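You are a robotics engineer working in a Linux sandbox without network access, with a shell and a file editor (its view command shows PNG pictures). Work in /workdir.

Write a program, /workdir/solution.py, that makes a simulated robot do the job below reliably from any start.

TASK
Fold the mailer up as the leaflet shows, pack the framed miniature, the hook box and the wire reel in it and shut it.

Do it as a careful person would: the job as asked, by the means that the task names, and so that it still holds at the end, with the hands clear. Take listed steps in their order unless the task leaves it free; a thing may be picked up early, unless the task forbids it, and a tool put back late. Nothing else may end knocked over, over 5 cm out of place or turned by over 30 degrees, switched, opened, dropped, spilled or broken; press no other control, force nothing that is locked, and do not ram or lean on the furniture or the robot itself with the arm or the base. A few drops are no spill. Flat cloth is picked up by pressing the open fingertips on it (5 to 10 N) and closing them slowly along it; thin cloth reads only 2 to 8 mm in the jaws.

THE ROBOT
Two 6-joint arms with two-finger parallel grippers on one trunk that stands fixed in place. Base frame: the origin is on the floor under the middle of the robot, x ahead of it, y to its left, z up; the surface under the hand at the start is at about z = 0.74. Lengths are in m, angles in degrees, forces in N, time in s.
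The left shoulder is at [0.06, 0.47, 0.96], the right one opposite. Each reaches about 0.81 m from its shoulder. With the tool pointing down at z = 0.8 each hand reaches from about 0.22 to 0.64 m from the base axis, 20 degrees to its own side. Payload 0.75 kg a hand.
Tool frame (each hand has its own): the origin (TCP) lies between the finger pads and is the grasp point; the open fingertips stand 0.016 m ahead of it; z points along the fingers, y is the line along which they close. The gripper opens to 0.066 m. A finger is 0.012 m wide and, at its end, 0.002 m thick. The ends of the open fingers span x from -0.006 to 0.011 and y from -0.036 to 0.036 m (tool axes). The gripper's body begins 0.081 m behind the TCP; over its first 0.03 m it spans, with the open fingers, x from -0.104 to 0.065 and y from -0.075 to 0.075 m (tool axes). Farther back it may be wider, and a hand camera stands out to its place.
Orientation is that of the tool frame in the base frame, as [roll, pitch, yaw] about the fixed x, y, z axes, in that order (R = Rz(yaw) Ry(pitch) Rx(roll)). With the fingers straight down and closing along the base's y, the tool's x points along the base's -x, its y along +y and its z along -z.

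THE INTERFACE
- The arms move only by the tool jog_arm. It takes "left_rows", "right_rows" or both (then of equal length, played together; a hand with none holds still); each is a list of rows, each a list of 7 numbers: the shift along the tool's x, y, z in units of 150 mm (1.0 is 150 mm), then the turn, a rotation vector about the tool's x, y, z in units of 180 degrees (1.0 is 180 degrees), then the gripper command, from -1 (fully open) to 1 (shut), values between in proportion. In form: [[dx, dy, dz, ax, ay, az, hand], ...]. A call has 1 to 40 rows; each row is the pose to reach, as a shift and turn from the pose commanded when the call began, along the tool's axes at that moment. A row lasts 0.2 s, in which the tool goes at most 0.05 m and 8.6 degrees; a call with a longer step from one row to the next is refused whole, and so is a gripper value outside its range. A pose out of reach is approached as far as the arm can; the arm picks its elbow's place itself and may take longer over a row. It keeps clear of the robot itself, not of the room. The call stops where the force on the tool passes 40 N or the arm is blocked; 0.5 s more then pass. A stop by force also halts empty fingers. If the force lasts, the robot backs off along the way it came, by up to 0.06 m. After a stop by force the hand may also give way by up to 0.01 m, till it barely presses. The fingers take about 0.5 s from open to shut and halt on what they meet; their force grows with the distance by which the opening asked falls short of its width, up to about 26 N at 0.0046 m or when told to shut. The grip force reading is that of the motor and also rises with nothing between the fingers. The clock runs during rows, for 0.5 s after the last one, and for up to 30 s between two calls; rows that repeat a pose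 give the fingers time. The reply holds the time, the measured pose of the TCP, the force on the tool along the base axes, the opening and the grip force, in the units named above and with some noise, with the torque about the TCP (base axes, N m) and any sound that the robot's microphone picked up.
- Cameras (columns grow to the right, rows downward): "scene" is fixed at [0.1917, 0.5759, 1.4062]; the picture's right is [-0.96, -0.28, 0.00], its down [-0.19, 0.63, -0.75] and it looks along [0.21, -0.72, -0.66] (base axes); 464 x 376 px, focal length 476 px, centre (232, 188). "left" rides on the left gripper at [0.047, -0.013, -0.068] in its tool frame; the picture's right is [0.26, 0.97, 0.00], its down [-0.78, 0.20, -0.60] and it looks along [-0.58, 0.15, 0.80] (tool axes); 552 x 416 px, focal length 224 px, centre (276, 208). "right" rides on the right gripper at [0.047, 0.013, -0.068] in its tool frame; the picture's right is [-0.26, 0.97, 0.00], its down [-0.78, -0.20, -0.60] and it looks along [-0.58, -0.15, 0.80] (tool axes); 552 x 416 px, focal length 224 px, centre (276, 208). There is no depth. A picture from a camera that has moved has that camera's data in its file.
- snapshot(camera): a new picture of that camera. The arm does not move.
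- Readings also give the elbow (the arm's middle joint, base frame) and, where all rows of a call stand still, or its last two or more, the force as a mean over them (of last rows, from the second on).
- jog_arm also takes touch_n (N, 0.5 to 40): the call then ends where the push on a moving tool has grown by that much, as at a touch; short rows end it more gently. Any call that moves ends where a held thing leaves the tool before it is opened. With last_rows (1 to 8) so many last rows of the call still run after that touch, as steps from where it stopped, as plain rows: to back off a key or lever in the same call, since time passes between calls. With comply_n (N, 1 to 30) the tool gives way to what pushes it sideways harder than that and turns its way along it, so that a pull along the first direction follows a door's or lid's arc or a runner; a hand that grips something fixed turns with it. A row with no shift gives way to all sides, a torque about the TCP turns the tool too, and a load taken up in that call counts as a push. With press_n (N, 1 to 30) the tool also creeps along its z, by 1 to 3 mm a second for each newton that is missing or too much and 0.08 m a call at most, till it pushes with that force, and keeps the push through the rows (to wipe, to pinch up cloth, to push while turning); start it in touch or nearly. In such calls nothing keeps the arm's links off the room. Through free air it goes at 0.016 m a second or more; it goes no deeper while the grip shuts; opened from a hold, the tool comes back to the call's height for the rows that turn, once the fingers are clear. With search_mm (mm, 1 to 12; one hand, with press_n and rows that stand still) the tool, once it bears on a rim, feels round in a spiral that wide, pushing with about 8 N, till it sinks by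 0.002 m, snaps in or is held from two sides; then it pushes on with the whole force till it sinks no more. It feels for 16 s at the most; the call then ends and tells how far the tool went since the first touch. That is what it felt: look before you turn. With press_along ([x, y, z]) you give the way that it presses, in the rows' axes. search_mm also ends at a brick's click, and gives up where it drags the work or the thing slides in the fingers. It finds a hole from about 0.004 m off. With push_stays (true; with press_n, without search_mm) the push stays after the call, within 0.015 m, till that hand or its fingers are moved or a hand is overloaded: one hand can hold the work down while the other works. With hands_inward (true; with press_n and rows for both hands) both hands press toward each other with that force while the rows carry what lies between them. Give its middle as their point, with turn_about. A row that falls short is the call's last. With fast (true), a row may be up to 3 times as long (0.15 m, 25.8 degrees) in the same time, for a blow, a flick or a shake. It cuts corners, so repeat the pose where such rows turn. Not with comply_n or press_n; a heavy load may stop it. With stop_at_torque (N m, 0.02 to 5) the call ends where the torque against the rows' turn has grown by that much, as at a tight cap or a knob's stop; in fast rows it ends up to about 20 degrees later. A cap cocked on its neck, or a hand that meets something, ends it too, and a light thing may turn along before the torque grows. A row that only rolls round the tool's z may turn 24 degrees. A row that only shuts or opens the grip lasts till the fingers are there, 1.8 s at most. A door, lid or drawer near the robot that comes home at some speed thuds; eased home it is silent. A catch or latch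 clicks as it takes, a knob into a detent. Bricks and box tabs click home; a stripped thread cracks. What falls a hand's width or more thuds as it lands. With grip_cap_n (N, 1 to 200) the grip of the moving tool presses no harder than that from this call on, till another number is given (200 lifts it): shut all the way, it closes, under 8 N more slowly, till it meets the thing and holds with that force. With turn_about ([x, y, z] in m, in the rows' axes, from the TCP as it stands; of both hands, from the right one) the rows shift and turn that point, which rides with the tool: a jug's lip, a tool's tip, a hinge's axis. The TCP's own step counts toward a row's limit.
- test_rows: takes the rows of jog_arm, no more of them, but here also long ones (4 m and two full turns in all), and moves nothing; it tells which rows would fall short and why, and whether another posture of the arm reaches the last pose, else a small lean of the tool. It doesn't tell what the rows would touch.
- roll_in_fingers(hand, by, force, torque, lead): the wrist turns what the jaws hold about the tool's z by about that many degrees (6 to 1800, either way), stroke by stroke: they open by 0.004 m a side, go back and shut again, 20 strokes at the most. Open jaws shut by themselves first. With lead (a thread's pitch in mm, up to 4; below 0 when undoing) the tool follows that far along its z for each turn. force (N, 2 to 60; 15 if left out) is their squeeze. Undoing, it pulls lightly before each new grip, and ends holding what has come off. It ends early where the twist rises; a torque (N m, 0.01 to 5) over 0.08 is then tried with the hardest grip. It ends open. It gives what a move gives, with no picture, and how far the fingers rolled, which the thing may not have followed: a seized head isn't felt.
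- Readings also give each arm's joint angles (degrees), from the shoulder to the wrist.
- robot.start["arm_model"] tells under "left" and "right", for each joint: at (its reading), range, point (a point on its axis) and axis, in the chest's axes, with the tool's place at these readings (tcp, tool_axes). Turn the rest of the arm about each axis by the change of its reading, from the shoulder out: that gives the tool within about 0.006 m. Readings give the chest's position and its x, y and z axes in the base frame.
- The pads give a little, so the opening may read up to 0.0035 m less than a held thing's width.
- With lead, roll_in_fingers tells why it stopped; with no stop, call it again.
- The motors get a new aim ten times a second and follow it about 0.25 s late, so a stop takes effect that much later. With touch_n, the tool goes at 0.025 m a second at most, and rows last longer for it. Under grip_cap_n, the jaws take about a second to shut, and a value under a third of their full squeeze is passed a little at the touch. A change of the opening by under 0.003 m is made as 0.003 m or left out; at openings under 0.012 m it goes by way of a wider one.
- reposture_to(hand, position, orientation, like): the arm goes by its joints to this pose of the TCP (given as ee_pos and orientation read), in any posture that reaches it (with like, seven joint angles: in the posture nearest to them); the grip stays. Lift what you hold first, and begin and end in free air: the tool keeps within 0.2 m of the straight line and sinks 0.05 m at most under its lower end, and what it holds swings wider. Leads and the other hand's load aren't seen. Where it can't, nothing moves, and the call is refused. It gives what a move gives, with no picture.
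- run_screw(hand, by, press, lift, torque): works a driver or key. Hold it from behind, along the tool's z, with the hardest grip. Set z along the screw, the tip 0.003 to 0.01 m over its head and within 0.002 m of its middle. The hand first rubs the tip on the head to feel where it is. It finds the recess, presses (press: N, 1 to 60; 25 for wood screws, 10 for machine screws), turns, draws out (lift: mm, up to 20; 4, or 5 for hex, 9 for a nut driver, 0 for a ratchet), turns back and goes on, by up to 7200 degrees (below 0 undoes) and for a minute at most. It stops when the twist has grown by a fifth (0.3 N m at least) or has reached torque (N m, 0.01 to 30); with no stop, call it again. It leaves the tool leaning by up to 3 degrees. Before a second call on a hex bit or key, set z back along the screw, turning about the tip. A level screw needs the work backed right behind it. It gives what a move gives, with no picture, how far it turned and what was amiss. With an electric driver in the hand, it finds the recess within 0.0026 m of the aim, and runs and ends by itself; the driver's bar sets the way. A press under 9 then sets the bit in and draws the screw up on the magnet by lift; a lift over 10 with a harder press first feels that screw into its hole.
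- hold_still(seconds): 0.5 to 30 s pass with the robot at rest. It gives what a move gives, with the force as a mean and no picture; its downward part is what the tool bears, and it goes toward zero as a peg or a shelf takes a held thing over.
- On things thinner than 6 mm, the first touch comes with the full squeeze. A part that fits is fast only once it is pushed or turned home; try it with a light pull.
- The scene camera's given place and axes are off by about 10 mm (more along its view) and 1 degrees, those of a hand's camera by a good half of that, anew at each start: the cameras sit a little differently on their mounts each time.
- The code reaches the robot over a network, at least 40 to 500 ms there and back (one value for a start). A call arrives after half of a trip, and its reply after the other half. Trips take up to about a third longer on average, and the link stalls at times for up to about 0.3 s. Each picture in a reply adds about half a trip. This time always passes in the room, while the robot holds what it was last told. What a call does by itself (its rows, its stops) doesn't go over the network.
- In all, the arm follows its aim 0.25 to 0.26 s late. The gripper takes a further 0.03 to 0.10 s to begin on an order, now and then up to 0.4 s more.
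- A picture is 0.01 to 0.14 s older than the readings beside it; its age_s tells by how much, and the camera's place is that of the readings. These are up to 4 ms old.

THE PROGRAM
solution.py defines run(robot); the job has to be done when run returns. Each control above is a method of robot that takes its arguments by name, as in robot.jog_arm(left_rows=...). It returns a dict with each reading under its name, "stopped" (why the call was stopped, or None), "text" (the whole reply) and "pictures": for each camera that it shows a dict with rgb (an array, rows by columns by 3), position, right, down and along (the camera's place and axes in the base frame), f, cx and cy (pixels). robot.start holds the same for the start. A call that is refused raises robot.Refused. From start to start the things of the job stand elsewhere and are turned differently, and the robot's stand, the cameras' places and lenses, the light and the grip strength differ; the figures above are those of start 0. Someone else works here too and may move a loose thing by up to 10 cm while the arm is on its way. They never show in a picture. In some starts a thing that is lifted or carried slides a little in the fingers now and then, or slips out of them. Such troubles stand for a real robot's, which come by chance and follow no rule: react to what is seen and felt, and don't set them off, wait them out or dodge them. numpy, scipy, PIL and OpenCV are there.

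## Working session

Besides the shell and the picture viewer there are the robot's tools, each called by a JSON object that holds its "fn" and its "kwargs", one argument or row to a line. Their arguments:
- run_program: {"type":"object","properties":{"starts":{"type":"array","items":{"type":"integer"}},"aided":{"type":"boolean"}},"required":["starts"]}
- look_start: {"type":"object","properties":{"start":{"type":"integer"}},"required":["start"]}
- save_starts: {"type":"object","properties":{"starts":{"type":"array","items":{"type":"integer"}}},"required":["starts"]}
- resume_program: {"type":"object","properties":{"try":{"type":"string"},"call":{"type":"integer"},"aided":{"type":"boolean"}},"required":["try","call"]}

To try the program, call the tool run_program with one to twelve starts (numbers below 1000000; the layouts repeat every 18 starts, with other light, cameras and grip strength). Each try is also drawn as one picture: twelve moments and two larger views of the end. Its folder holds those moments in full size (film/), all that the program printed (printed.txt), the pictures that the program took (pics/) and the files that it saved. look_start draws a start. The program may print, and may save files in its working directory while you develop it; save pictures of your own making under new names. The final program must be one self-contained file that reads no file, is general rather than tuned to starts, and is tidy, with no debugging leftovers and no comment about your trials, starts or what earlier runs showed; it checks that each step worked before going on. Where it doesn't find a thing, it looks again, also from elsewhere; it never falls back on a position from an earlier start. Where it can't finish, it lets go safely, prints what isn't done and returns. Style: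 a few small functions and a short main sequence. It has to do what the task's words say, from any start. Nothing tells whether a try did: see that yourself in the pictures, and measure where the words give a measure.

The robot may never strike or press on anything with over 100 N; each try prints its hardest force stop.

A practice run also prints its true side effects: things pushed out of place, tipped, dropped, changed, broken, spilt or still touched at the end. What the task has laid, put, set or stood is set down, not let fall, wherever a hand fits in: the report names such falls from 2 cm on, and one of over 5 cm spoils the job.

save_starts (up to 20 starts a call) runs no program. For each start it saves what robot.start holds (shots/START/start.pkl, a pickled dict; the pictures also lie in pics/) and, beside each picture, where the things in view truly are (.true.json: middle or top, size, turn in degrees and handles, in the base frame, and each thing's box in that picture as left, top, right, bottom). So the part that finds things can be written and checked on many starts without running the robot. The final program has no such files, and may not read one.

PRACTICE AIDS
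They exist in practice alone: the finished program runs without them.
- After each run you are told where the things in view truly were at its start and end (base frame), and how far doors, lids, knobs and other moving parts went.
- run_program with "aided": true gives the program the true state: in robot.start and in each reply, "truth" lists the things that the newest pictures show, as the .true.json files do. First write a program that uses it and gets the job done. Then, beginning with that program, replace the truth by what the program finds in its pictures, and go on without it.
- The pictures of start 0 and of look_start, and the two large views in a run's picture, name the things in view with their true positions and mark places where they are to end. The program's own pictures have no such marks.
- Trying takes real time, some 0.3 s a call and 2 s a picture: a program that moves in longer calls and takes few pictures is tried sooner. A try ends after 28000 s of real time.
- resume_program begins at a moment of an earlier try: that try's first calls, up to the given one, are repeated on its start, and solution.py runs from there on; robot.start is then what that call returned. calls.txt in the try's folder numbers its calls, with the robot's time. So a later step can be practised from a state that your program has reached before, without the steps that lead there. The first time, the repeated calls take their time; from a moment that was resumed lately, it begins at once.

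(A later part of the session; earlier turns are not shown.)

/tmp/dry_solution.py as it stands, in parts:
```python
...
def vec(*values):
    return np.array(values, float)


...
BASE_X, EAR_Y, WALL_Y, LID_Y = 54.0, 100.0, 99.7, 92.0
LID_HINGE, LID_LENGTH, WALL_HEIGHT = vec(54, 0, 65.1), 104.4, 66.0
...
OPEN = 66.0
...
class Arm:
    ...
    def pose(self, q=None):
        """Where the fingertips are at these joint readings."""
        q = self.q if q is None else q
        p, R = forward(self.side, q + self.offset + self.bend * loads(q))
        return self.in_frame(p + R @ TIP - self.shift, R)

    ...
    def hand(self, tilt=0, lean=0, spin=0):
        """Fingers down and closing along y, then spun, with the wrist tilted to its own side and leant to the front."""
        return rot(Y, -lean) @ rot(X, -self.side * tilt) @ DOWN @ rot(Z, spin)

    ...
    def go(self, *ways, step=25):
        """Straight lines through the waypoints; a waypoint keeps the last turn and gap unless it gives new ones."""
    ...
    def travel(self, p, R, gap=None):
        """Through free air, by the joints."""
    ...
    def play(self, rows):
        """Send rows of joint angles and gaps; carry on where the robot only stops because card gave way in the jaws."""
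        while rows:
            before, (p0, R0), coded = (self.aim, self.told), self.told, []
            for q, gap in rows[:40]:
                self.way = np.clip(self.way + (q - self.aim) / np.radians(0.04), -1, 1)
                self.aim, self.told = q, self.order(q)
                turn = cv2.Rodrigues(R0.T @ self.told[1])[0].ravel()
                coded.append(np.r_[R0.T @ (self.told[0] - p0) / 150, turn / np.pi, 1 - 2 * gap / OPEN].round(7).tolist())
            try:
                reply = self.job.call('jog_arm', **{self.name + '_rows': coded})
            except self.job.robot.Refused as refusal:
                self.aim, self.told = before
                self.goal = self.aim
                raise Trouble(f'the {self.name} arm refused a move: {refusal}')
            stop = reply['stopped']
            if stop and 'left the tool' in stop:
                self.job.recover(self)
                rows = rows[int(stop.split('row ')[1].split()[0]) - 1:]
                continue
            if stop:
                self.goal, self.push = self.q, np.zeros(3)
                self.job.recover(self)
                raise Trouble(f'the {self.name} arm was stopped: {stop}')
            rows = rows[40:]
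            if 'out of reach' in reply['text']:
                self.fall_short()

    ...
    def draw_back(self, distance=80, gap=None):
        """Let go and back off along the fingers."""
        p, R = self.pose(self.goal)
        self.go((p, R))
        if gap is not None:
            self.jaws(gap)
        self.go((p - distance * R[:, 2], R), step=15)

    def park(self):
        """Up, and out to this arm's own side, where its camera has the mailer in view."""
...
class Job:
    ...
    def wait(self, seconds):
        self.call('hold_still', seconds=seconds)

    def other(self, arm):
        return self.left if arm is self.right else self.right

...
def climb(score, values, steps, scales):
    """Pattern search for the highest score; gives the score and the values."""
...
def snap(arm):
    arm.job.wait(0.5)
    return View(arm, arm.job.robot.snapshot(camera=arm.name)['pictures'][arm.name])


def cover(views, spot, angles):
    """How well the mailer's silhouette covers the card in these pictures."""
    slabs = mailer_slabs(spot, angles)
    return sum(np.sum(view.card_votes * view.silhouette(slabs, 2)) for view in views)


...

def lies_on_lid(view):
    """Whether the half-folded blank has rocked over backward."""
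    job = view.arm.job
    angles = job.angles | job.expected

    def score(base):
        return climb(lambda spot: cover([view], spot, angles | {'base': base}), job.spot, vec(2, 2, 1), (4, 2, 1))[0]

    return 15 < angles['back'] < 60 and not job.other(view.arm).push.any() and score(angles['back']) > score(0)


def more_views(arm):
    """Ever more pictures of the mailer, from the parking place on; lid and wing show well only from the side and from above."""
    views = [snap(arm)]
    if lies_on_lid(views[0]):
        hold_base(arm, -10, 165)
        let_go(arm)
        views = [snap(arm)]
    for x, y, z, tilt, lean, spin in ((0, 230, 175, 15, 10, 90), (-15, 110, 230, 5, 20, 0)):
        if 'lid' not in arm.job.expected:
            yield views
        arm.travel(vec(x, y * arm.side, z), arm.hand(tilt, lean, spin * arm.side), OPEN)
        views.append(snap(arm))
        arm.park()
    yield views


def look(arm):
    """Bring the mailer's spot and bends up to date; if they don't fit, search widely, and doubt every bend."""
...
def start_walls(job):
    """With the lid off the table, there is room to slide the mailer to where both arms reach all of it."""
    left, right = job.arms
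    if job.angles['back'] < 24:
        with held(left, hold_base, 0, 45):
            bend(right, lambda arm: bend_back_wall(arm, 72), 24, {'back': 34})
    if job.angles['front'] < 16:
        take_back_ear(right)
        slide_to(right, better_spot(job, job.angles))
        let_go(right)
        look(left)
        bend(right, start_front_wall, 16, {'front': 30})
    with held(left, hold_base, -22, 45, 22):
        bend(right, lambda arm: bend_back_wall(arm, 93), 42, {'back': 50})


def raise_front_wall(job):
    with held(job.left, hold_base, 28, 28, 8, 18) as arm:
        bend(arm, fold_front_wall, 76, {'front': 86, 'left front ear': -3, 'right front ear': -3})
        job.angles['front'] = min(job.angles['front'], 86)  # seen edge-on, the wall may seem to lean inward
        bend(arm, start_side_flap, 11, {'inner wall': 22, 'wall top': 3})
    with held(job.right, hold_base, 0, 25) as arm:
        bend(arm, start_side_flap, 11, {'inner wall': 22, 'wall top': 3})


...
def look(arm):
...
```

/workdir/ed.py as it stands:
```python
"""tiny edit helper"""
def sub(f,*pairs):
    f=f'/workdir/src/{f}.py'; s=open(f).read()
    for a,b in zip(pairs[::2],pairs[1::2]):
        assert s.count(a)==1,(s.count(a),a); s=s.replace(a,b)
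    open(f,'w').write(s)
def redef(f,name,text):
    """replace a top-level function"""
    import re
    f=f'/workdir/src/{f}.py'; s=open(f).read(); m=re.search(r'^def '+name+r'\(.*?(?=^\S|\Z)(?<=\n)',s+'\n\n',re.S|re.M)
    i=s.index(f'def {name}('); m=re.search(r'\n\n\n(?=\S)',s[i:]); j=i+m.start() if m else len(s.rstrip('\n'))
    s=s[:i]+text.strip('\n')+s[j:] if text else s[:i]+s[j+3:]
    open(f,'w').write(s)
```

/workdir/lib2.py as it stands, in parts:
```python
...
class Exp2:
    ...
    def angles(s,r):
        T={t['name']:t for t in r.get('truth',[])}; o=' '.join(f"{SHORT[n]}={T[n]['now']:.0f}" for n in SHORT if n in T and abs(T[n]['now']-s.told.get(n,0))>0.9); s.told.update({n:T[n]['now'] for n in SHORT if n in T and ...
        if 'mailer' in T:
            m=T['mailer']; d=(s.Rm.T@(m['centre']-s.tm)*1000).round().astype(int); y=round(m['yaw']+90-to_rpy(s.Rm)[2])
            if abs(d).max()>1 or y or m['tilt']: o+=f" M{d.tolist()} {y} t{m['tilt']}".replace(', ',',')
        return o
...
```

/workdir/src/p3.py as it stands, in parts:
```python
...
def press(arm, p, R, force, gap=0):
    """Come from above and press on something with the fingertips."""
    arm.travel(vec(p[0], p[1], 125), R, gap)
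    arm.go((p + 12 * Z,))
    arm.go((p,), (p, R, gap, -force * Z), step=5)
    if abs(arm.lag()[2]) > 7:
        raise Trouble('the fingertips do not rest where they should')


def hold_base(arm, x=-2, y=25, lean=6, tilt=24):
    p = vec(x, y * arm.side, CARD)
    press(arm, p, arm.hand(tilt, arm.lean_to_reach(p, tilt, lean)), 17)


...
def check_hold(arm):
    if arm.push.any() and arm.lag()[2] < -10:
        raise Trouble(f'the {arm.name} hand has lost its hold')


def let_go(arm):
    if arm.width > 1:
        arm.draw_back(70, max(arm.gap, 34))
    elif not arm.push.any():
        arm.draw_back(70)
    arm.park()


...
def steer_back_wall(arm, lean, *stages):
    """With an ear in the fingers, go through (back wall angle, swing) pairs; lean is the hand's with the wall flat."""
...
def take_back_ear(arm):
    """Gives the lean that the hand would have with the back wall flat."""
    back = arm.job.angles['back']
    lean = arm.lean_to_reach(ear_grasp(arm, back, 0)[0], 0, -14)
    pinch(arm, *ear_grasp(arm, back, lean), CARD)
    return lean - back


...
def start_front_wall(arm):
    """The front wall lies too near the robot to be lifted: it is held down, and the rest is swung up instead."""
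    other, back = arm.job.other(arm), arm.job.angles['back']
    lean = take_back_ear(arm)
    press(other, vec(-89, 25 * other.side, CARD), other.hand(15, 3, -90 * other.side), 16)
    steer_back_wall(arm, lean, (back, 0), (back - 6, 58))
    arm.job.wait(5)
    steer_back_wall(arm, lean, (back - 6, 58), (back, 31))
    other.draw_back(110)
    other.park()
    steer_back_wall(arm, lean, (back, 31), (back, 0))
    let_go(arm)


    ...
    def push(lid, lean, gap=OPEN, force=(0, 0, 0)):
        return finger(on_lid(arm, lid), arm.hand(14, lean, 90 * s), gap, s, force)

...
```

```bash
cd /workdir && export OMP_NUM_THREADS=1 && cat > v/ed80.py <<'E'
from ed import *
sub('p1', """            if stop and 'left the tool' in stop:
""", """            if stop and 'left the tool' in stop and all(arm.width > 1 for arm in self.job.arms if f'{arm.name} hand' in stop):
""")
redef('p2', 'lies_on_lid', '''
def lies_on_lid(view):
    """Whether the half-folded blank has rocked over backward."""
    job = view.arm.job
    guesses = job.angles, job.angles | job.expected

    def score(angles):
        return climb(lambda spot: cover([view], spot, angles), job.spot, vec(2, 2, 1), (4, 2, 1))[0]

    if not 15 < guesses[1]['back'] < 60 or job.other(view.arm).push.any():
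        return False
    return max(score(angles | {'base': angles['back']}) for angles in guesses if angles['back'] > 15) > max(map(score, guesses))
''')
redef('p2', 'more_views', '''
def more_views(arm):
    """Ever more pictures of the mailer; from the parking place alone, front ears, lid and wings are seen edge-on."""
    views = [snap(arm)]
    if lies_on_lid(views[0]):
        hold_base(arm, -10, 165)
        let_go(arm)
        views = [snap(arm)]
    ear, lid = (name in arm.job.expected for name in (arm.name + ' front ear', 'lid'))
    for x, y, z, tilt, lean, spin in ((40 if ear else 0, 230, 175, 15, 10, 90), (-15, 110, 230, 5, 20, 0)):
        if len(views) > ear and not lid:
            yield views
        arm.travel(vec(x, y * arm.side, z), arm.hand(tilt, lean, spin * arm.side), OPEN)
        views.append(snap(arm))
        arm.park()
    yield views
''')
sub('p3', """    steer_back_wall(arm, lean, (back, 0), (back - 6, 58))
    arm.job.wait(5)
    steer_back_wall(arm, lean, (back - 6, 58), (back, 31))
    other.draw_back(110)
    other.park()
""", """    try:
        steer_back_wall(arm, lean, (back, 0), (back - 6, 58))
        arm.job.wait(5)
        steer_back_wall(arm, lean, (back - 6, 58), (back, 31))
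    finally:
        other.draw_back(110)
        other.park()
""",
"""    arm.go((p + 12 * Z,))
    arm.go((p,), (p, R, 0, -14 * Z), step=4)
    check_hold(arm)
""", """    aim = p.copy()
    for _ in range(3):
        arm.go((aim + 12 * Z,))
        arm.go((aim,), (aim, R, 0, -14 * Z), step=4)
        miss = arm.pose()[0][1] - p[1] - arm.side
        if abs(miss) < 2.3:
            break
        aim[1] -= 0.7 * miss
    check_hold(arm)
""")
sub('p4', """    if job.angles['front'] < 16:
        take_back_ear(right)
""", """    if job.angles['front'] < 16:
        look(right)
        take_back_ear(right)
""",
"""def raise_front_wall(job):
""", """def raise_front_wall(job):
    if job.angles['front'] < 16:
        start_walls(job)
""")
E
PYTHONPATH=. python3 v/ed80.py && cat dry.py | head -30 && python3 dry.py 0 5 14 2>&1 | tail -12
```

```text
"""dry run over layouts: python3 dry.py 0 1 2"""
import sys,os,subprocess,numpy as np,pickle
sys.path.insert(0,'/workdir'); import fake
src=''.join(open(f'/workdir/src/{f}.py').read() for f in ('p1','p2','p3','p4','dev','stub'))
open('/tmp/dry_solution.py','w').write(src)
os.makedirs('/tmp/fk',exist_ok=True); os.chdir('/tmp/fk')
for n in map(int,sys.argv[1:]):
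    G=fake.load('/tmp/dry_solution.py'); r=fake.Fake(n,G); G['run'](r); W={}; P={}
    for side,q,gap,who,*_ in G['TRACE']:
        m=G['joint_room'](q)
        if m<W.get((who,side),(3,))[0]: W[who,side]=m,np.degrees(q).round().astype(int).tolist()
        p,R=G['forward'](side,q); c=p+np.array([[65,0,-82],[-104,0,-112],[-104,0,-152],[0,76,-85],[0,-76,-85],[0,0,-235],[0,0,16]])@R.T
        m=np.max((c[:,::2]-(165,838)),1).min()
        if m<P.get((who,side),12): P[who,side]=m
    print(n,'clock',round(r.clock),*[f'\n   J {k[0]} {k[1]} {v[0]:.0f} {v[1]}' for k,v in W.items()],*[f'\n   P {k[0]} {k[1]} {v:.0f}' for k,v in P.items()])
    pickle.dump(G['TRACE'],open(f'/tmp/fk/trace{n}.pkl','wb'))
0 clock 1682
5 clock 1678
   no plan framed miniature [705. 265.  75.]
   no plan framed miniature [632.6 284.4  75. ]
14 clock 1755 
   J fold_back_ears/fold_back_ear/over_bend -1 -1 [65, 18, 130, -64, 18, -176] 
   P fold_back_ears/fold_back_ear/lift_flap -1 -15 
   P fold_back_ears/fold_back_ear -1 -17 
   P fold_back_ears/fold_back_ear/over_bend -1 1 
   P start_walls/bend_back_wall/steer_back_wall -1 -2
```

```bash
cd /workdir && export OMP_NUM_THREADS=1 && cat > v/ed80b.py <<'E'
from ed import *
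redef('p3', 'hold_wall_top', '''
def hold_wall_top(arm):
    """Lay the side of the fingers flat across a side wall, clear of the lid; their tips would dig into the card."""
    p, R = vec(0, arm.side * (WALL_Y - 1.6), WALL_HEIGHT + 5), arm.hand(70, 0, 90 * arm.side)
    arm.travel(p + vec(0, 60 * arm.side, 45), R, 0)
    aim = p
    for _ in range(3):
        arm.go((aim + 12 * Z,))
        arm.go((aim,), (aim, R, 0, -14 * Z), step=4)
        miss = (arm.pose()[0] - p)[1]
        if -2 < miss * arm.side < 3:
            break
        aim = aim - 0.8 * miss * Y
    check_hold(arm)
''')
E
PYTHONPATH=. python3 v/ed80b.py && python3 dry.py 3 2>&1 | tail -3 && ./build.sh src/dev.py && rm -rf src_080 && cp -r src src_080
```

```text
3 clock 1689
```

{"fn": "run_program", "kwargs": {
  "starts": [189,178,271,274,276,277,267,269,266,275,270,273],
  "aided": true
}}

```text
start 189: the program ran to its end; ended at 1542 s after 766 calls; force stops 0; side effects: none; picture: runs/080_start189/film.png
truly, at the start (base frame, m): mailer middle [0.323, -0.084, 0.741], turned -87.0 degrees; framed miniature middle [0.41, 0.23, 0.748], turned 173.0 degrees; mailer inside top [0.327, -0.084, 0.743], turned -87.0 degrees; hook box middle [0.586, -0.311, 0.748], turned 39.0 degrees; wire reel middle [0.5, -0.297, 0.748], turned -111.0 degrees; mailer left outer wall middle [0.315, 0.051, 0.741], turned to -0.0 degrees (shut 90.0, open 0.0); mailer left front ear middle [0.232, 0.035, 0.741], turned to -0.0 degrees (shut 90.0, open 0.0); mailer left wall top middle [0.313, 0.086, 0.741], turned to 0.0 degrees (shut 90.0, open 0.0); mailer left inner wall middle [0.311, 0.12, 0.741], turned to 0.0 degrees (shut 90.0, open 0.0); mailer left back ear middle [0.4, 0.045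, 0.741], turned to 0.0 degrees (shut 90.0, open 0.0); mailer right wall top middle [0.334, -0.254, 0.741], turned to 0.0 degrees (shut 90.0, open 0.0); mailer right outer wall middle [0.332, -0.219, 0.741], turned to -0.0 degrees (shut 90.0, open 0.0); mailer front wall middle [0.238, -0.089, 0.741], turned to 0.0 degrees (shut 90.0, open 0.0); mailer right inner wall middle [0.336, -0.288, 0.741], turned to 0.0 degrees (shut 90.0, open 0.0); mailer right back ear middle [0.415, -0.203, 0.741], turned to 0.0 degrees (shut 90.0, open 0.0); mailer right front ear middle [0.247, -0.213, 0.741], turned to -0.0 degrees (shut 90.0, open 0.0)
truly, at the end (base frame, m): mailer middle [0.374, -0.008, 0.741], turned -89.0 degrees; framed miniature middle [0.379, 0.026, 0.751], turned -179.0 degrees; mailer inside top [0.378, -0.008, 0.743], turned -89.0 degrees; hook box middle [0.407, -0.045, 0.751], turned 90.0 degrees; wire reel middle [0.36, -0.05, 0.751], turned -111.0 degrees; mailer right wall top middle [0.376, -0.109, 0.805], turned to 83.5 degrees (shut 90.0, open 0.0); mailer left wall top middle [0.373, 0.092, 0.805], turned to 85.0 degrees (shut 90.0, open 0.0); mailer right outer wall middle [0.376, -0.112, 0.773], turned to 89.6 degrees (shut 90.0, open 0.0); mailer left outer wall middle [0.372, 0.095, 0.773], turned to 89.6 degrees (shut 90.0, open 0.0); mailer right inner wall middle [0.376, -0.105, 0.774], turned to 95.8 degrees (shut 90.0, open 0.0); mailer left inner wall middle [0.373, 0.088, 0.774], turned to 94.4 degrees (shut 90.0, open 0.0); mailer right lid wing middle [0.377, -0.097, 0.779], turned to 98.8 degrees (shut 90.0, open 0.0); mailer left lid wing middle [0.374, 0.08, 0.779], turned to 99.6 degrees (shut 90.0, open 0.0); mailer right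 back ear middle [0.405, -0.108, 0.771], turned to 89.5 degrees (shut 90.0, open 0.0); mailer lid middle [0.374, -0.008, 0.802], turned to 91.5 degrees (shut 90.0, open 0.0); mailer front wall middle [0.32, -0.009, 0.773], turned to 89.3 degrees (shut 90.0, open 0.0)
truly, parts that move: mailer left outer wall turns from 90 (shut) to 0 (open) degrees: -0 at the start, -0.1 to 90.4 on the way, 89.6 at the end; mailer left front ear turns from 90 (shut) to 0 (open) degrees: -0 at the start, -22.2 to 149.3 on the way, 89.5 at the end; mailer left wall top turns from 90 (shut) to 0 (open) degrees: 0 at the start, -0.1 to 92.4 on the way, 85 at the end; mailer left inner wall turns from 90 (shut) to 0 (open) degrees: 0 at the start, -0.1 to 109.3 on the way, 94.4 at the end; mailer left back ear turns from 90 (shut) to 0 (open) degrees: 0 at the start, 0 to 155.2 on the way, 89.5 at the end; mailer right wall top turns from 90 (shut) to 0 (open) degrees: 0 at the start, -0.1 to 97.7 on the way, 83.5 at the end; mailer right outer wall turns from 90 (shut) to 0 (open) degrees: -0 at the start, -0.1 to 90.4 on the way, 89.6 at the end; mailer front wall turns from 90 (shut) to 0 (open) degrees: 0 at the start, 0 to 144.5 on the way, 89.3 at the end

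start 178: the program ran to its end; ended at 1882 s after 840 calls; force stops 0; side effects: none; picture: runs/080_start178/film.png
truly, at the start (base frame, m): mailer middle [0.339, -0.097, 0.741], turned -80.0 degrees; framed miniature middle [0.595, 0.259, 0.748], turned -6.0 degrees; mailer inside top [0.343, -0.096, 0.743], turned -80.0 degrees; hook box middle [0.519, -0.293, 0.748], turned 111.0 degrees; wire reel middle [0.62, -0.37, 0.748], turned -152.0 degrees; mailer right wall top middle [0.369, -0.264, 0.741], turned to 0.0 degrees (shut 90.0, open 0.0); mailer right outer wall middle [0.363, -0.23, 0.741], turned to -0.0 degrees (shut 90.0, open 0.0); mailer right front ear middle [0.278, -0.234, 0.741], turned to -0.0 degrees (shut 90.0, open 0.0); mailer right inner wall middle [0.375, -0.298, 0.741], turned to 0.0 degrees (shut 90.0, open 0.0); mailer left outer wall middle [0.315, 0.036, 0.741], turned to -0.0 degrees (shut 90.0, open 0.0); mailer left front ear middle [0.235, 0.01, 0.741], turned to -0.0 degrees (shut 90.0, open 0.0); mailer left wall top middle [0.309, 0.07, 0.741], turned to 0.0 degrees (shut 90.0, open 0.0); mailer left inner wall middle [0.303, 0.104, 0.741], turned to 0.0 degrees (shut 90.0, open 0.0); mailer right back ear middle [0.444, -0.204, 0.741], turned to 0.0 degrees (shut 90.0, open 0.0); mailer left back ear middle [0.4, 0.04, 0.741], turned to 0.0 degrees (shut 90.0, open 0.0); mailer front wall middle [0.255, -0.112, 0.741], turned to -0.0 degrees (shut 90.0, open 0.0)
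truly, at the end (base frame, m): mailer middle [0.361, -0.011, 0.741], turned -90.0 degrees; framed miniature middle [0.369, 0.022, 0.751], turned 0.0 degrees; mailer inside top [0.365, -0.011, 0.743], turned -90.0 degrees; hook box middle [0.393, -0.048, 0.751], turned -90.0 degrees; wire reel middle [0.348, -0.052, 0.751], turned -147.0 degrees; mailer left wall top middle [0.36, 0.089, 0.805], turned to 80.9 degrees (shut 90.0, open 0.0); mailer right wall top middle [0.361, -0.111, 0.805], turned to 83.1 degrees (shut 90.0, open 0.0); mailer left outer wall middle [0.36, 0.092, 0.773], turned to 89.6 degrees (shut 90.0, open 0.0); mailer right outer wall middle [0.361, -0.115, 0.773], turned to 89.6 degrees (shut 90.0, open 0.0); mailer left inner wall middle [0.36, 0.085, 0.775], turned to 98.4 degrees (shut 90.0, open 0.0); mailer left lid wing middle [0.361, 0.078, 0.779], turned to 95.8 degrees (shut 90.0, open 0.0); mailer right inner wall middle [0.361, -0.108, 0.774], turned to 96.2 degrees (shut 90.0, open 0.0); mailer right lid wing middle [0.362, -0.1, 0.779], turned to 99.0 degrees (shut 90.0, open 0.0); mailer right back ear middle [0.391, -0.111, 0.771], turned to 89.5 degrees (shut 90.0, open 0.0); mailer lid middle [0.361, -0.011, 0.802], turned to 91.5 degrees (shut 90.0, open 0.0); mailer front wall middle [0.306, -0.012, 0.773], turned to 89.4 degrees (shut 90.0, open 0.0)
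truly, parts that move: mailer right wall top turns from 90 (shut) to 0 (open) degrees: 0 at the start, -0.1 to 97.9 on the way, 83.1 at the end; mailer right outer wall turns from 90 (shut) to 0 (open) degrees: -0 at the start, -0.1 to 90.4 on the way, 89.6 at the end; mailer right front ear turns from 90 (shut) to 0 (open) degrees: -0 at the start, -13.9 to 150.9 on the way, 89.5 at the end; mailer right inner wall turns from 90 (shut) to 0 (open) degrees: 0 at the start, -0.1 to 99.9 on the way, 96.2 at the end; mailer left outer wall turns from 90 (shut) to 0 (open) degrees: -0 at the start, -0.1 to 92.1 on the way, 89.6 at the end; mailer left front ear turns from 90 (shut) to 0 (open) degrees: -0 at the start, -13.9 to 154.3 on the way, 89.5 at the end; mailer left wall top turns from 90 (shut) to 0 (open) degrees: 0 at the start, 0 to 88.3 on the way, 80.9 at the end; mailer left inner wall turns from 90 (shut) to 0 (open) degrees: 0 at the start, -0.1 to 108.5 on the way, 98.4 at the end
TIPPED

start 271: the program ran to its end; ended at 1560 s after 790 calls; force stops 0; side effects: none; picture: runs/080_start271/film.png
truly, at the start (base frame, m): mailer middle [0.355, -0.106, 0.741], turned -110.0 degrees; framed miniature middle [0.609, 0.253, 0.748], turned 102.0 degrees; mailer inside top [0.359, -0.108, 0.743], turned -110.0 degrees; hook box middle [0.546, -0.343, 0.748], turned 56.0 degrees; wire reel middle [0.325, -0.419, 0.748], turned 32.0 degrees; mailer right inner wall middle [0.287, -0.299, 0.741], turned to 0.0 degrees (shut 90.0, open 0.0); mailer left front ear middle [0.318, 0.038, 0.741], turned to -0.0 degrees (shut 90.0, open 0.0); mailer right wall top middle [0.298, -0.266, 0.741], turned to 0.0 degrees (shut 90.0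, open 0.0); mailer right back ear middle [0.393, -0.251, 0.741], turned to 0.0 degrees (shut 90.0, open 0.0); mailer right outer wall middle [0.31, -0.234, 0.741], turned to -0.0 degrees (shut 90.0, open 0.0); mailer left outer wall middle [0.401, 0.021, 0.741], turned to -0.0 degrees (shut 90.0, open 0.0); mailer right lid wing middle [0.476, -0.272, 0.741], turned to 0.0 degrees (shut 90.0, open 0.0); mailer left wall top middle [0.412, 0.053, 0.741], turned to 0.0 degrees (shut 90.0, open 0.0); mailer front wall middle [0.275, -0.078, 0.741], turned to -0.0 degrees (shut 90.0, open 0.0); mailer left inner wall middle [0.424, 0.086, 0.741], turned to 0.0 degrees (shut 90.0, open 0.0); mailer right front ear middle [0.234, -0.195, 0.741], turned to -0.0 degrees (shut 90.0, open 0.0)
truly, at the end (base frame, m): mailer middle [0.369, -0.008, 0.741], turned -90.0 degrees; framed miniature middle [0.374, 0.027, 0.751], turned -178.0 degrees; mailer inside top [0.373, -0.008, 0.743], turned -90.0 degrees; hook box middle [0.4, -0.043, 0.751], turned 91.0 degrees; wire reel middle [0.352, -0.047, 0.751], turned 51.0 degrees; mailer right wall top middle [0.37, -0.108, 0.805], turned to 82.5 degrees (shut 90.0, open 0.0); mailer left wall top middle [0.368, 0.092, 0.805], turned to 79.2 degrees (shut 90.0, open 0.0); mailer right outer wall middle [0.37, -0.112, 0.773], turned to 89.6 degrees (shut 90.0, open 0.0); mailer left outer wall middle [0.368, 0.095, 0.773], turned to 89.7 degrees (shut 90.0, open 0.0); mailer right inner wall middle [0.37, -0.105, 0.774], turned to 96.7 degrees (shut 90.0, open 0.0); mailer left inner wall middle [0.368, 0.088, 0.775], turned to 100.1 degrees (shut 90.0, open 0.0); mailer right lid wing middle [0.371, -0.097, 0.779], turned to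 97.9 degrees (shut 90.0, open 0.0); mailer left lid wing middle [0.37, 0.08, 0.779], turned to 98.3 degrees (shut 90.0, open 0.0); mailer right back ear middle [0.399, -0.108, 0.771], turned to 89.5 degrees (shut 90.0, open 0.0); mailer lid middle [0.369, -0.008, 0.802], turned to 91.5 degrees (shut 90.0, open 0.0); mailer front wall middle [0.315, -0.009, 0.773], turned to 89.4 degrees (shut 90.0, open 0.0)
truly, parts that move: mailer right inner wall turns from 90 (shut) to 0 (open) degrees: 0 at the start, 0 to 102.2 on the way, 96.7 at the end; mailer left front ear turns from 90 (shut) to 0 (open) degrees: -0 at the start, -16 to 152.7 on the way, 89.5 at the end; mailer right wall top turns from 90 (shut) to 0 (open) degrees: 0 at the start, 0 to 94 on the way, 82.5 at the end; mailer right back ear turns from 90 (shut) to 0 (open) degrees: 0 at the start, 0 to 152.7 on the way, 89.5 at the end; mailer right outer wall turns from 90 (shut) to 0 (open) degrees: -0 at the start, -0.1 to 90.5 on the way, 89.6 at the end; mailer left outer wall turns from 90 (shut) to 0 (open) degrees: -0 at the start, -0.1 to 90.6 on the way, 89.7 at the end; mailer right lid wing turns from 90 (shut) to 0 (open) degrees: 0 at the start, 0 to 166.5 on the way, 97.9 at the end; mailer left wall top turns from 90 (shut) to 0 (open) degrees: 0 at the start, -0.1 to 87.6 on the way, 79.2 at the end

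start 274: the program ran to its end; ended at 1750 s after 772 calls; force stops 0; side effects: none; picture: runs/080_start274/film.png
truly, at the start (base frame, m): mailer middle [0.361, -0.108, 0.741], turned -70.0 degrees; framed miniature middle [0.476, 0.288, 0.748], turned 160.0 degrees; mailer inside top [0.365, -0.106, 0.743], turned -70.0 degrees; hook box middle [0.583, -0.372, 0.748], turned 49.0 degrees; wire reel middle [0.451, -0.389, 0.748], turned 88.0 degrees; mailer right inner wall middle [0.432, -0.299, 0.741], turned to 0.0 degrees (shut 90.0, open 0.0); mailer right wall top middle [0.42, -0.267, 0.741], turned to 0.0 degrees (shut 90.0, open 0.0); mailer right outer wall middle [0.408, -0.234, 0.741], turned to -0.0 degrees (shut 90.0, open 0.0); mailer right front ear middle [0.325, -0.253, 0.741], turned to -0.0 degrees (shut 90.0, open 0.0); mailer right back ear middle [0.483, -0.194, 0.741], turned to 0.0 degrees (shut 90.0, open 0.0); mailer left outer wall middle [0.314, 0.019, 0.741], turned to -0.0 degrees (shut 90.0, open 0.0); mailer left wall top middle [0.302, 0.052, 0.741], turned to 0.0 degrees (shut 90.0, open 0.0); mailer left front ear middle [0.239, -0.021, 0.741], turned to -0.0 degrees (shut 90.0, open 0.0); mailer left inner wall middle [0.29, 0.084, 0.741], turned to 0.0 degrees (shut 90.0, open 0.0); mailer left back ear middle [0.397, 0.038, 0.741], turned to 0.0 degrees (shut 90.0, open 0.0); mailer front wall middle [0.281, -0.137, 0.741], turned to -0.0 degrees (shut 90.0, open 0.0)
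truly, at the end (base frame, m): mailer middle [0.376, -0.004, 0.741], turned -88.0 degrees; framed miniature middle [0.375, 0.03, 0.751], turned 2.0 degrees; mailer inside top [0.38, -0.004, 0.743], turned -88.0 degrees; hook box middle [0.409, -0.038, 0.751], turned 93.0 degrees; wire reel middle [0.363, -0.043, 0.751], turned 109.0 degrees; mailer right wall top middle [0.379, -0.104, 0.805], turned to 80.6 degrees (shut 90.0, open 0.0); mailer left wall top middle [0.373, 0.096, 0.805], turned to 82.2 degrees (shut 90.0, open 0.0); mailer right outer wall middle [0.379, -0.107, 0.773], turned to 89.6 degrees (shut 90.0, open 0.0); mailer left outer wall middle [0.373, 0.099, 0.773], turned to 89.6 degrees (shut 90.0, open 0.0); mailer right inner wall middle [0.379, -0.1, 0.775], turned to 98.6 degrees (shut 90.0, open 0.0); mailer left inner wall middle [0.373, 0.092, 0.774], turned to 97.1 degrees (shut 90.0, open 0.0); mailer right lid wing middle [0.38, -0.093, 0.779], turned to 96.0 degrees (shut 90.0, open 0.0); mailer left lid wing middle [0.375, 0.085, 0.779], turned to 98.0 degrees (shut 90.0, open 0.0); mailer lid middle [0.376, -0.004, 0.802], turned to 91.5 degrees (shut 90.0, open 0.0); mailer front wall middle [0.322, -0.006, 0.773], turned to 89.4 degrees (shut 90.0, open 0.0); mailer tuck flap middle [0.325, -0.006, 0.772], turned to 88.1 degrees (shut 90.0, open 0.0)
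truly, parts that move: mailer right inner wall turns from 90 (shut) to 0 (open) degrees: 0 at the start, 0 to 110.4 on the way, 98.6 at the end; mailer right wall top turns from 90 (shut) to 0 (open) degrees: 0 at the start, -0.1 to 89 on the way, 80.6 at the end; mailer right outer wall turns from 90 (shut) to 0 (open) degrees: -0 at the start, -0.1 to 90.4 on the way, 89.6 at the end; mailer right front ear turns from 90 (shut) to 0 (open) degrees: -0 at the start, -19.1 to 157.4 on the way, 89.5 at the end; mailer right back ear turns from 90 (shut) to 0 (open) degrees: 0 at the start, 0 to 153.9 on the way, 89.5 at the end; mailer left outer wall turns from 90 (shut) to 0 (open) degrees: -0 at the start, -0.1 to 90.4 on the way, 89.6 at the end; mailer left wall top turns from 90 (shut) to 0 (open) degrees: 0 at the start, 0 to 90.4 on the way, 82.2 at the end; mailer left front ear turns from 90 (shut) to 0 (open) degrees: -0 at the start, -19.1 to 155.2 on the way, 89.5 at the end

start 276: the program ran to its end; ended at 1552 s after 775 calls; force stops 0; side effects: none; picture: runs/080_start276/film.png
truly, at the start (base frame, m): mailer middle [0.343, -0.057, 0.741], turned -118.0 degrees; framed miniature middle [0.51, 0.313, 0.748], turned 76.0 degrees; mailer inside top [0.347, -0.059, 0.743], turned -118.0 degrees; hook box middle [0.515, -0.392, 0.748], turned 169.0 degrees; wire reel middle [0.599, -0.282, 0.748], turned -99.0 degrees; mailer left front ear middle [0.328, 0.092, 0.741], turned to -0.0 degrees (shut 90.0, open 0.0); mailer left outer wall middle [0.408, 0.062, 0.741], turned to -0.0 degrees (shut 90.0, open 0.0); mailer left wall top middle [0.424, 0.092, 0.741], turned to 0.0 degrees (shut 90.0, open 0.0); mailer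 left inner wall middle [0.441, 0.122, 0.741], turned to 0.0 degrees (shut 90.0, open 0.0); mailer front wall middle [0.268, -0.016, 0.741], turned to -0.0 degrees (shut 90.0, open 0.0); mailer right lid wing middle [0.437, -0.239, 0.741], turned to 0.0 degrees (shut 90.0, open 0.0); mailer left back ear middle [0.476, 0.012, 0.741], turned to 0.0 degrees (shut 90.0, open 0.0); mailer right back ear middle [0.358, -0.206, 0.741], turned to 0.0 degrees (shut 90.0, open 0.0); mailer back wall middle [0.419, -0.098, 0.741], turned to -0.0 degrees (shut 90.0, open 0.0); mailer right wall top middle [0.262, -0.206, 0.741], turned to 0.0 degrees (shut 90.0, open 0.0); mailer right inner wall middle [0.246, -0.236, 0.741], turned to 0.0 degrees (shut 90.0, open 0.0)
truly, at the end (base frame, m): mailer middle [0.372, -0.013, 0.741], turned -89.0 degrees; framed miniature middle [0.374, 0.021, 0.751], turned 1.0 degrees; mailer inside top [0.376, -0.013, 0.743], turned -89.0 degrees; hook box middle [0.405, -0.049, 0.751], turned -89.0 degrees; wire reel middle [0.357, -0.052, 0.751], turned -99.0 degrees; mailer right wall top middle [0.373, -0.114, 0.805], turned to 80.3 degrees (shut 90.0, open 0.0); mailer left wall top middle [0.371, 0.087, 0.805], turned to 78.2 degrees (shut 90.0, open 0.0); mailer right outer wall middle [0.373, -0.117, 0.773], turned to 89.6 degrees (shut 90.0, open 0.0); mailer left outer wall middle [0.371, 0.09, 0.773], turned to 89.7 degrees (shut 90.0, open 0.0); mailer right inner wall middle [0.373, -0.11, 0.775], turned to 99.0 degrees (shut 90.0, open 0.0); mailer right lid wing middle [0.374, -0.103, 0.779], turned to 97.0 degrees (shut 90.0, open 0.0); mailer left inner wall middle [0.371, 0.083, 0.775], turned to 101.0 degrees (shut 90.0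, open 0.0); mailer left lid wing middle [0.372, 0.076, 0.779], turned to 95.3 degrees (shut 90.0, open 0.0); mailer lid middle [0.372, -0.013, 0.802], turned to 91.5 degrees (shut 90.0, open 0.0); mailer front wall middle [0.317, -0.014, 0.773], turned to 89.4 degrees (shut 90.0, open 0.0); mailer tuck flap middle [0.32, -0.014, 0.772], turned to 88.1 degrees (shut 90.0, open 0.0)
truly, parts that move: mailer left front ear turns from 90 (shut) to 0 (open) degrees: -0 at the start, -11.8 to 152.6 on the way, 89.5 at the end; mailer left outer wall turns from 90 (shut) to 0 (open) degrees: -0 at the start, -0.1 to 91.4 on the way, 89.7 at the end; mailer left wall top turns from 90 (shut) to 0 (open) degrees: 0 at the start, -0.1 to 84.1 on the way, 78.2 at the end; mailer left inner wall turns from 90 (shut) to 0 (open) degrees: 0 at the start, -0.1 to 111.4 on the way, 101 at the end; mailer front wall turns from 90 (shut) to 0 (open) degrees: -0 at the start, -0 to 140.6 on the way, 89.4 at the end; mailer right lid wing turns from 90 (shut) to 0 (open) degrees: 0 at the start, -0.4 to 164.9 on the way, 97 at the end; mailer left back ear turns from 90 (shut) to 0 (open) degrees: 0 at the start, 0 to 156.3 on the way, 89.5 at the end; mailer right back ear turns from 90 (shut) to 0 (open) degrees: 0 at the start, 0 to 155.8 on the way, 89.5 at the end

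start 277: the program ran to its end; ended at 1507 s after 776 calls; force stops 0; side effects: none; picture: runs/080_start277/film.png
truly, at the start (base frame, m): mailer middle [0.305, -0.096, 0.741], turned -71.0 degrees; framed miniature middle [0.447, 0.354, 0.748], turned -100.0 degrees; mailer inside top [0.309, -0.095, 0.743], turned -71.0 degrees; hook box middle [0.393, -0.401, 0.748], turned 93.0 degrees; wire reel middle [0.541, -0.293, 0.748], turned 27.0 degrees; mailer left back ear middle [0.345, 0.048, 0.741], turned to 0.0 degrees (shut 90.0, open 0.0); mailer left lid wing middle [0.428, 0.068, 0.741], turned to 0.0 degrees (shut 90.0, open 0.0); mailer left outer wall middle [0.261, 0.032, 0.741], turned to -0.0 degrees (shut 90.0, open 0.0); mailer left wall top middle [0.25, 0.065, 0.741], turned to 0.0 degrees (shut 90.0, open 0.0); mailer right inner wall middle [0.371, -0.289, 0.741], turned to 0.0 degrees (shut 90.0, open 0.0); mailer left inner wall middle [0.239, 0.097, 0.741], turned to 0.0 degrees (shut 90.0, open 0.0); mailer right wall top middle [0.36, -0.257, 0.741], turned to 0.0 degrees (shut 90.0, open 0.0); mailer right back ear middle [0.424, -0.186, 0.741], turned to 0.0 degrees (shut 90.0, open 0.0); mailer back wall middle [0.386, -0.068, 0.741], turned to -0.0 degrees (shut 90.0, open 0.0); mailer right outer wall middle [0.348, -0.224, 0.741], turned to -0.0 degrees (shut 90.0, open 0.0); mailer lid middle [0.465, -0.041, 0.741], turned to -0.0 degrees (shut 90.0, open 0.0)
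truly, at the end (base frame, m): mailer middle [0.367, -0.017, 0.741], turned -90.0 degrees; framed miniature middle [0.369, 0.019, 0.751], turned 177.0 degrees; mailer inside top [0.371, -0.017, 0.743], turned -90.0 degrees; hook box middle [0.399, -0.053, 0.751], turned -90.0 degrees; wire reel middle [0.352, -0.057, 0.751], turned 28.0 degrees; mailer right wall top middle [0.366, -0.117, 0.805], turned to 82.1 degrees (shut 90.0, open 0.0); mailer left wall top middle [0.367, 0.084, 0.805], turned to 78.9 degrees (shut 90.0, open 0.0); mailer right outer wall middle [0.366, -0.12, 0.773], turned to 89.6 degrees (shut 90.0, open 0.0); mailer left outer wall middle [0.367, 0.087, 0.773], turned to 89.7 degrees (shut 90.0, open 0.0); mailer left inner wall middle [0.367, 0.08, 0.775], turned to 100.3 degrees (shut 90.0, open 0.0); mailer right inner wall middle [0.366, -0.113, 0.774], turned to 97.2 degrees (shut 90.0, open 0.0); mailer right lid wing middle [0.367, -0.106, 0.779], turned to 96.6 degrees (shut 90.0, open 0.0); mailer left lid wing middle [0.368, 0.073, 0.779], turned to 96.7 degrees (shut 90.0, open 0.0); mailer right back ear middle [0.396, -0.117, 0.771], turned to 89.5 degrees (shut 90.0, open 0.0); mailer lid middle [0.367, -0.017, 0.802], turned to 91.5 degrees (shut 90.0, open 0.0); mailer front wall middle [0.312, -0.016, 0.773], turned to 89.4 degrees (shut 90.0, open 0.0)
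truly, parts that move: mailer left back ear turns from 90 (shut) to 0 (open) degrees: 0 at the start, 0 to 155.4 on the way, 89.5 at the end; mailer left lid wing turns from 90 (shut) to 0 (open) degrees: 0 at the start, -0.2 to 164.4 on the way, 96.7 at the end; mailer left outer wall turns from 90 (shut) to 0 (open) degrees: -0 at the start, -0.1 to 92 on the way, 89.7 at the end; mailer left wall top turns from 90 (shut) to 0 (open) degrees: 0 at the start, 0 to 86.3 on the way, 78.9 at the end; mailer right inner wall turns from 90 (shut) to 0 (open) degrees: 0 at the start, -0.1 to 106 on the way, 97.2 at the end; mailer left inner wall turns from 90 (shut) to 0 (open) degrees: 0 at the start, 0 to 111.5 on the way, 100.3 at the end; mailer right wall top turns from 90 (shut) to 0 (open) degrees: 0 at the start, -0.2 to 92.8 on the way, 82.1 at the end; mailer right back ear turns from 90 (shut) to 0 (open) degrees: 0 at the start, 0 to 156.4 on the way, 89.5 at the end

start 267: the program ran to its end; ended at 1692 s after 857 calls; force stops 0; side effects: none; picture: runs/080_start267/film.png
truly, at the start (base frame, m): mailer middle [0.335, -0.147, 0.741], turned -87.0 degrees; framed miniature middle [0.483, 0.092, 0.748], turned -121.0 degrees; mailer inside top [0.339, -0.147, 0.743], turned -87.0 degrees; hook box middle [0.387, -0.427, 0.748], turned 168.0 degrees; wire reel middle [0.491, -0.365, 0.748], turned -72.0 degrees; mailer left outer wall middle [0.329, -0.012, 0.741], turned to -0.0 degrees (shut 90.0, open 0.0); mailer left front ear middle [0.245, -0.028, 0.741], turned to -0.0 degrees (shut 90.0, open 0.0); mailer left wall top middle [0.327, 0.022, 0.741], turned to 0.0 degrees (shut 90.0, open 0.0); mailer left inner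 wall middle [0.325, 0.057, 0.741], turned to 0.0 degrees (shut 90.0, open 0.0); mailer left back ear middle [0.413, -0.02, 0.741], turned to 0.0 degrees (shut 90.0, open 0.0); mailer front wall middle [0.25, -0.151, 0.741], turned to 0.0 degrees (shut 90.0, open 0.0); mailer right inner wall middle [0.345, -0.351, 0.741], turned to 0.0 degrees (shut 90.0, open 0.0); mailer back wall middle [0.421, -0.143, 0.741], turned to -0.0 degrees (shut 90.0, open 0.0); mailer right wall top middle [0.343, -0.317, 0.741], turned to 0.0 degrees (shut 90.0, open 0.0); mailer right outer wall middle [0.341, -0.282, 0.741], turned to -0.0 degrees (shut 90.0, open 0.0); mailer left lid wing middle [0.499, -0.024, 0.741], turned to 0.0 degrees (shut 90.0, open 0.0)
truly, at the end (base frame, m): mailer middle [0.379, -0.012, 0.741], turned -90.0 degrees; framed miniature middle [0.387, 0.022, 0.751], turned 1.0 degrees; mailer inside top [0.383, -0.012, 0.743], turned -90.0 degrees; hook box middle [0.407, -0.048, 0.751], turned -91.0 degrees; wire reel middle [0.363, -0.052, 0.751], turned -52.0 degrees; mailer left wall top middle [0.38, 0.088, 0.805], turned to 81.5 degrees (shut 90.0, open 0.0); mailer right wall top middle [0.378, -0.112, 0.805], turned to 84.7 degrees (shut 90.0, open 0.0); mailer left outer wall middle [0.38, 0.091, 0.773], turned to 89.6 degrees (shut 90.0, open 0.0); mailer left inner wall middle [0.38, 0.084, 0.775], turned to 97.7 degrees (shut 90.0, open 0.0); mailer left lid wing middle [0.381, 0.076, 0.779], turned to 98.6 degrees (shut 90.0, open 0.0); mailer right outer wall middle [0.378, -0.116, 0.773], turned to 89.6 degrees (shut 90.0, open 0.0); mailer right inner wall middle [0.378, -0.109, 0.774], turned to 94.6 degrees (shut 90.0, open 0.0); mailer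 right lid wing middle [0.38, -0.101, 0.779], turned to 97.1 degrees (shut 90.0, open 0.0); mailer lid middle [0.379, -0.012, 0.802], turned to 91.5 degrees (shut 90.0, open 0.0); mailer front wall middle [0.325, -0.012, 0.773], turned to 89.4 degrees (shut 90.0, open 0.0); mailer tuck flap middle [0.328, -0.012, 0.772], turned to 88.1 degrees (shut 90.0, open 0.0)
truly, parts that move: mailer left outer wall turns from 90 (shut) to 0 (open) degrees: -0 at the start, -0.1 to 90.4 on the way, 89.6 at the end; mailer left front ear turns from 90 (shut) to 0 (open) degrees: -0 at the start, -14.9 to 146.7 on the way, 89.5 at the end; mailer left wall top turns from 90 (shut) to 0 (open) degrees: 0 at the start, -0.7 to 89.2 on the way, 81.5 at the end; mailer left inner wall turns from 90 (shut) to 0 (open) degrees: 0 at the start, -0.6 to 108.6 on the way, 97.7 at the end; mailer left back ear turns from 90 (shut) to 0 (open) degrees: 0 at the start, 0 to 157.9 on the way, 89.5 at the end; mailer front wall turns from 90 (shut) to 0 (open) degrees: 0 at the start, 0 to 142.1 on the way, 89.4 at the end; mailer right inner wall turns from 90 (shut) to 0 (open) degrees: 0 at the start, 0 to 100.4 on the way, 94.6 at the end; mailer back wall turns from 90 (shut) to 0 (open) degrees: -0 at the start, -0 to 91.4 on the way, 91 at the end
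the hook box is not in the fingers

start 269: the program ran to its end; ended at 1674 s after 833 calls; force stops 0; side effects: none; picture: runs/080_start269/film.png
truly, at the start (base frame, m): mailer middle [0.344, -0.122, 0.741], turned -89.0 degrees; framed miniature middle [0.445, 0.293, 0.748], turned 122.0 degrees; mailer inside top [0.348, -0.122, 0.743], turned -89.0 degrees; hook box middle [0.68, -0.395, 0.748], turned -20.0 degrees; wire reel middle [0.645, -0.297, 0.748], turned -63.0 degrees; mailer right back ear middle [0.429, -0.245, 0.741], turned to 0.0 degrees (shut 90.0, open 0.0); mailer right lid wing middle [0.515, -0.236, 0.741], turned to 0.0 degrees (shut 90.0, open 0.0); mailer right wall top middle [0.346, -0.292, 0.741], turned to 0.0 degrees (shut 90.0, open 0.0); mailer right inner wall middle [0.346, -0.326, 0.741], turned to 0.0 degrees (shut 90.0, open 0.0); mailer right outer wall middle [0.345, -0.257, 0.741], turned to -0.0 degrees (shut 90.0, open 0.0); mailer back wall middle [0.43, -0.121, 0.741], turned to -0.0 degrees (shut 90.0, open 0.0); mailer lid middle [0.514, -0.121, 0.741], turned to -0.0 degrees (shut 90.0, open 0.0); mailer left front ear middle [0.259, 0.001, 0.741], turned to -0.0 degrees (shut 90.0, open 0.0); mailer left outer wall middle [0.343, 0.013, 0.741], turned to -0.0 degrees (shut 90.0, open 0.0); mailer left wall top middle [0.343, 0.048, 0.741], turned to 0.0 degrees (shut 90.0, open 0.0); mailer left inner wall middle [0.342, 0.082, 0.741], turned to 0.0 degrees (shut 90.0, open 0.0)
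truly, at the end (base frame, m): mailer middle [0.364, -0.019, 0.741], turned -91.0 degrees; framed miniature middle [0.363, 0.014, 0.751], turned 0.0 degrees; mailer inside top [0.368, -0.019, 0.743], turned -91.0 degrees; hook box middle [0.393, -0.057, 0.751], turned -91.0 degrees; wire reel middle [0.348, -0.058, 0.751], turned -62.0 degrees; mailer left wall top middle [0.365, 0.081, 0.805], turned to 80.6 degrees (shut 90.0, open 0.0); mailer right wall top middle [0.363, -0.119, 0.805], turned to 82.6 degrees (shut 90.0, open 0.0); mailer left outer wall middle [0.365, 0.085, 0.773], turned to 89.6 degrees (shut 90.0, open 0.0); mailer right outer wall middle [0.363, -0.122, 0.773], turned to 89.6 degrees (shut 90.0, open 0.0); mailer left inner wall middle [0.365, 0.078, 0.775], turned to 98.7 degrees (shut 90.0, open 0.0); mailer right inner wall middle [0.363, -0.115, 0.774], turned to 96.7 degrees (shut 90.0, open 0.0); mailer left lid wing middle [0.366, 0.07, 0.779], turned to 97.0 degrees (shut 90.0, open 0.0); mailer right lid wing middle [0.364, -0.108, 0.779], turned to 98.0 degrees (shut 90.0, open 0.0); mailer right back ear middle [0.392, -0.119, 0.771], turned to 89.5 degrees (shut 90.0, open 0.0); mailer lid middle [0.364, -0.019, 0.802], turned to 91.5 degrees (shut 90.0, open 0.0); mailer front wall middle [0.309, -0.018, 0.773], turned to 89.3 degrees (shut 90.0, open 0.0)
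truly, parts that move: mailer right back ear turns from 90 (shut) to 0 (open) degrees: 0 at the start, 0 to 152.2 on the way, 89.5 at the end; mailer right lid wing turns from 90 (shut) to 0 (open) degrees: 0 at the start, -0.4 to 166.6 on the way, 98 at the end; mailer right wall top turns from 90 (shut) to 0 (open) degrees: 0 at the start, 0 to 99.1 on the way, 82.6 at the end; mailer right inner wall turns from 90 (shut) to 0 (open) degrees: 0 at the start, 0 to 108.9 on the way, 96.7 at the end; mailer right outer wall turns from 90 (shut) to 0 (open) degrees: -0 at the start, -0.1 to 90.6 on the way, 89.6 at the end; mailer back wall turns from 90 (shut) to 0 (open) degrees: -0 at the start, -0 to 91.2 on the way, 91.1 at the end; mailer lid turns from 90 (shut) to 0 (open) degrees: -0 at the start, -2.2 to 91.5 on the way, 91.5 at the end; mailer left front ear turns from 90 (shut) to 0 (open) degrees: -0 at the start, -11.5 to 150.9 on the way, 89.5 at the end
TIPPED

start 266: the program ran to its end; ended at 1667 s after 852 calls; force stops 0; side effects: none; picture: runs/080_start266/film.png
truly, at the start (base frame, m): mailer middle [0.412, -0.097, 0.741], turned -129.0 degrees; framed miniature middle [0.705, 0.265, 0.748], turned 75.0 degrees; mailer inside top [0.415, -0.099, 0.743], turned -129.0 degrees; hook box middle [0.404, -0.448, 0.748], turned 110.0 degrees; wire reel middle [0.568, -0.389, 0.748], turned 67.0 degrees; mailer front wall middle [0.346, -0.043, 0.741], turned to 0.0 degrees (shut 90.0, open 0.0); mailer left front ear middle [0.424, 0.053, 0.741], turned to -0.0 degrees (shut 90.0, open 0.0); mailer left outer wall middle [0.496, 0.009, 0.741], turned to -0.0 degrees (shut 90.0, open 0.0); mailer left wall top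 middle [0.518, 0.036, 0.741], turned to 0.0 degrees (shut 90.0, open 0.0); mailer right front ear middle [0.269, -0.141, 0.741], turned to -0.0 degrees (shut 90.0, open 0.0); mailer left inner wall middle [0.54, 0.063, 0.741], turned to 0.0 degrees (shut 90.0, open 0.0); mailer back wall middle [0.479, -0.15, 0.741], turned to -0.0 degrees (shut 90.0, open 0.0); mailer right outer wall middle [0.328, -0.202, 0.741], turned to -0.0 degrees (shut 90.0, open 0.0); mailer left back ear middle [0.555, -0.052, 0.741], turned to 0.0 degrees (shut 90.0, open 0.0); mailer right wall top middle [0.306, -0.229, 0.741], turned to 0.0 degrees (shut 90.0, open 0.0); mailer right back ear middle [0.401, -0.246, 0.741], turned to 0.0 degrees (shut 90.0, open 0.0)
truly, at the end (base frame, m): mailer middle [0.373, -0.009, 0.741], turned -89.0 degrees; framed miniature middle [0.374, 0.024, 0.751], turned 2.0 degrees; mailer inside top [0.377, -0.009, 0.743], turned -89.0 degrees; hook box middle [0.406, -0.044, 0.751], turned -90.0 degrees; wire reel middle [0.359, -0.049, 0.751], turned 87.0 degrees; mailer right wall top middle [0.375, -0.109, 0.805], turned to 82.6 degrees (shut 90.0, open 0.0); mailer left wall top middle [0.37, 0.091, 0.805], turned to 81.8 degrees (shut 90.0, open 0.0); mailer right outer wall middle [0.375, -0.113, 0.773], turned to 89.6 degrees (shut 90.0, open 0.0); mailer left outer wall middle [0.37, 0.094, 0.773], turned to 89.6 degrees (shut 90.0, open 0.0); mailer right inner wall middle [0.375, -0.106, 0.774], turned to 96.7 degrees (shut 90.0, open 0.0); mailer right lid wing middle [0.376, -0.098, 0.779], turned to 97.1 degrees (shut 90.0, open 0.0); mailer left inner wall middle [0.37, 0.087, 0.775], turned to 97.5 degrees (shut 90.0, open 0.0);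 mailer left lid wing middle [0.372, 0.08, 0.779], turned to 96.6 degrees (shut 90.0, open 0.0); mailer lid middle [0.373, -0.009, 0.802], turned to 91.5 degrees (shut 90.0, open 0.0); mailer front wall middle [0.318, -0.011, 0.773], turned to 89.3 degrees (shut 90.0, open 0.0); mailer tuck flap middle [0.321, -0.01, 0.772], turned to 88.1 degrees (shut 90.0, open 0.0)
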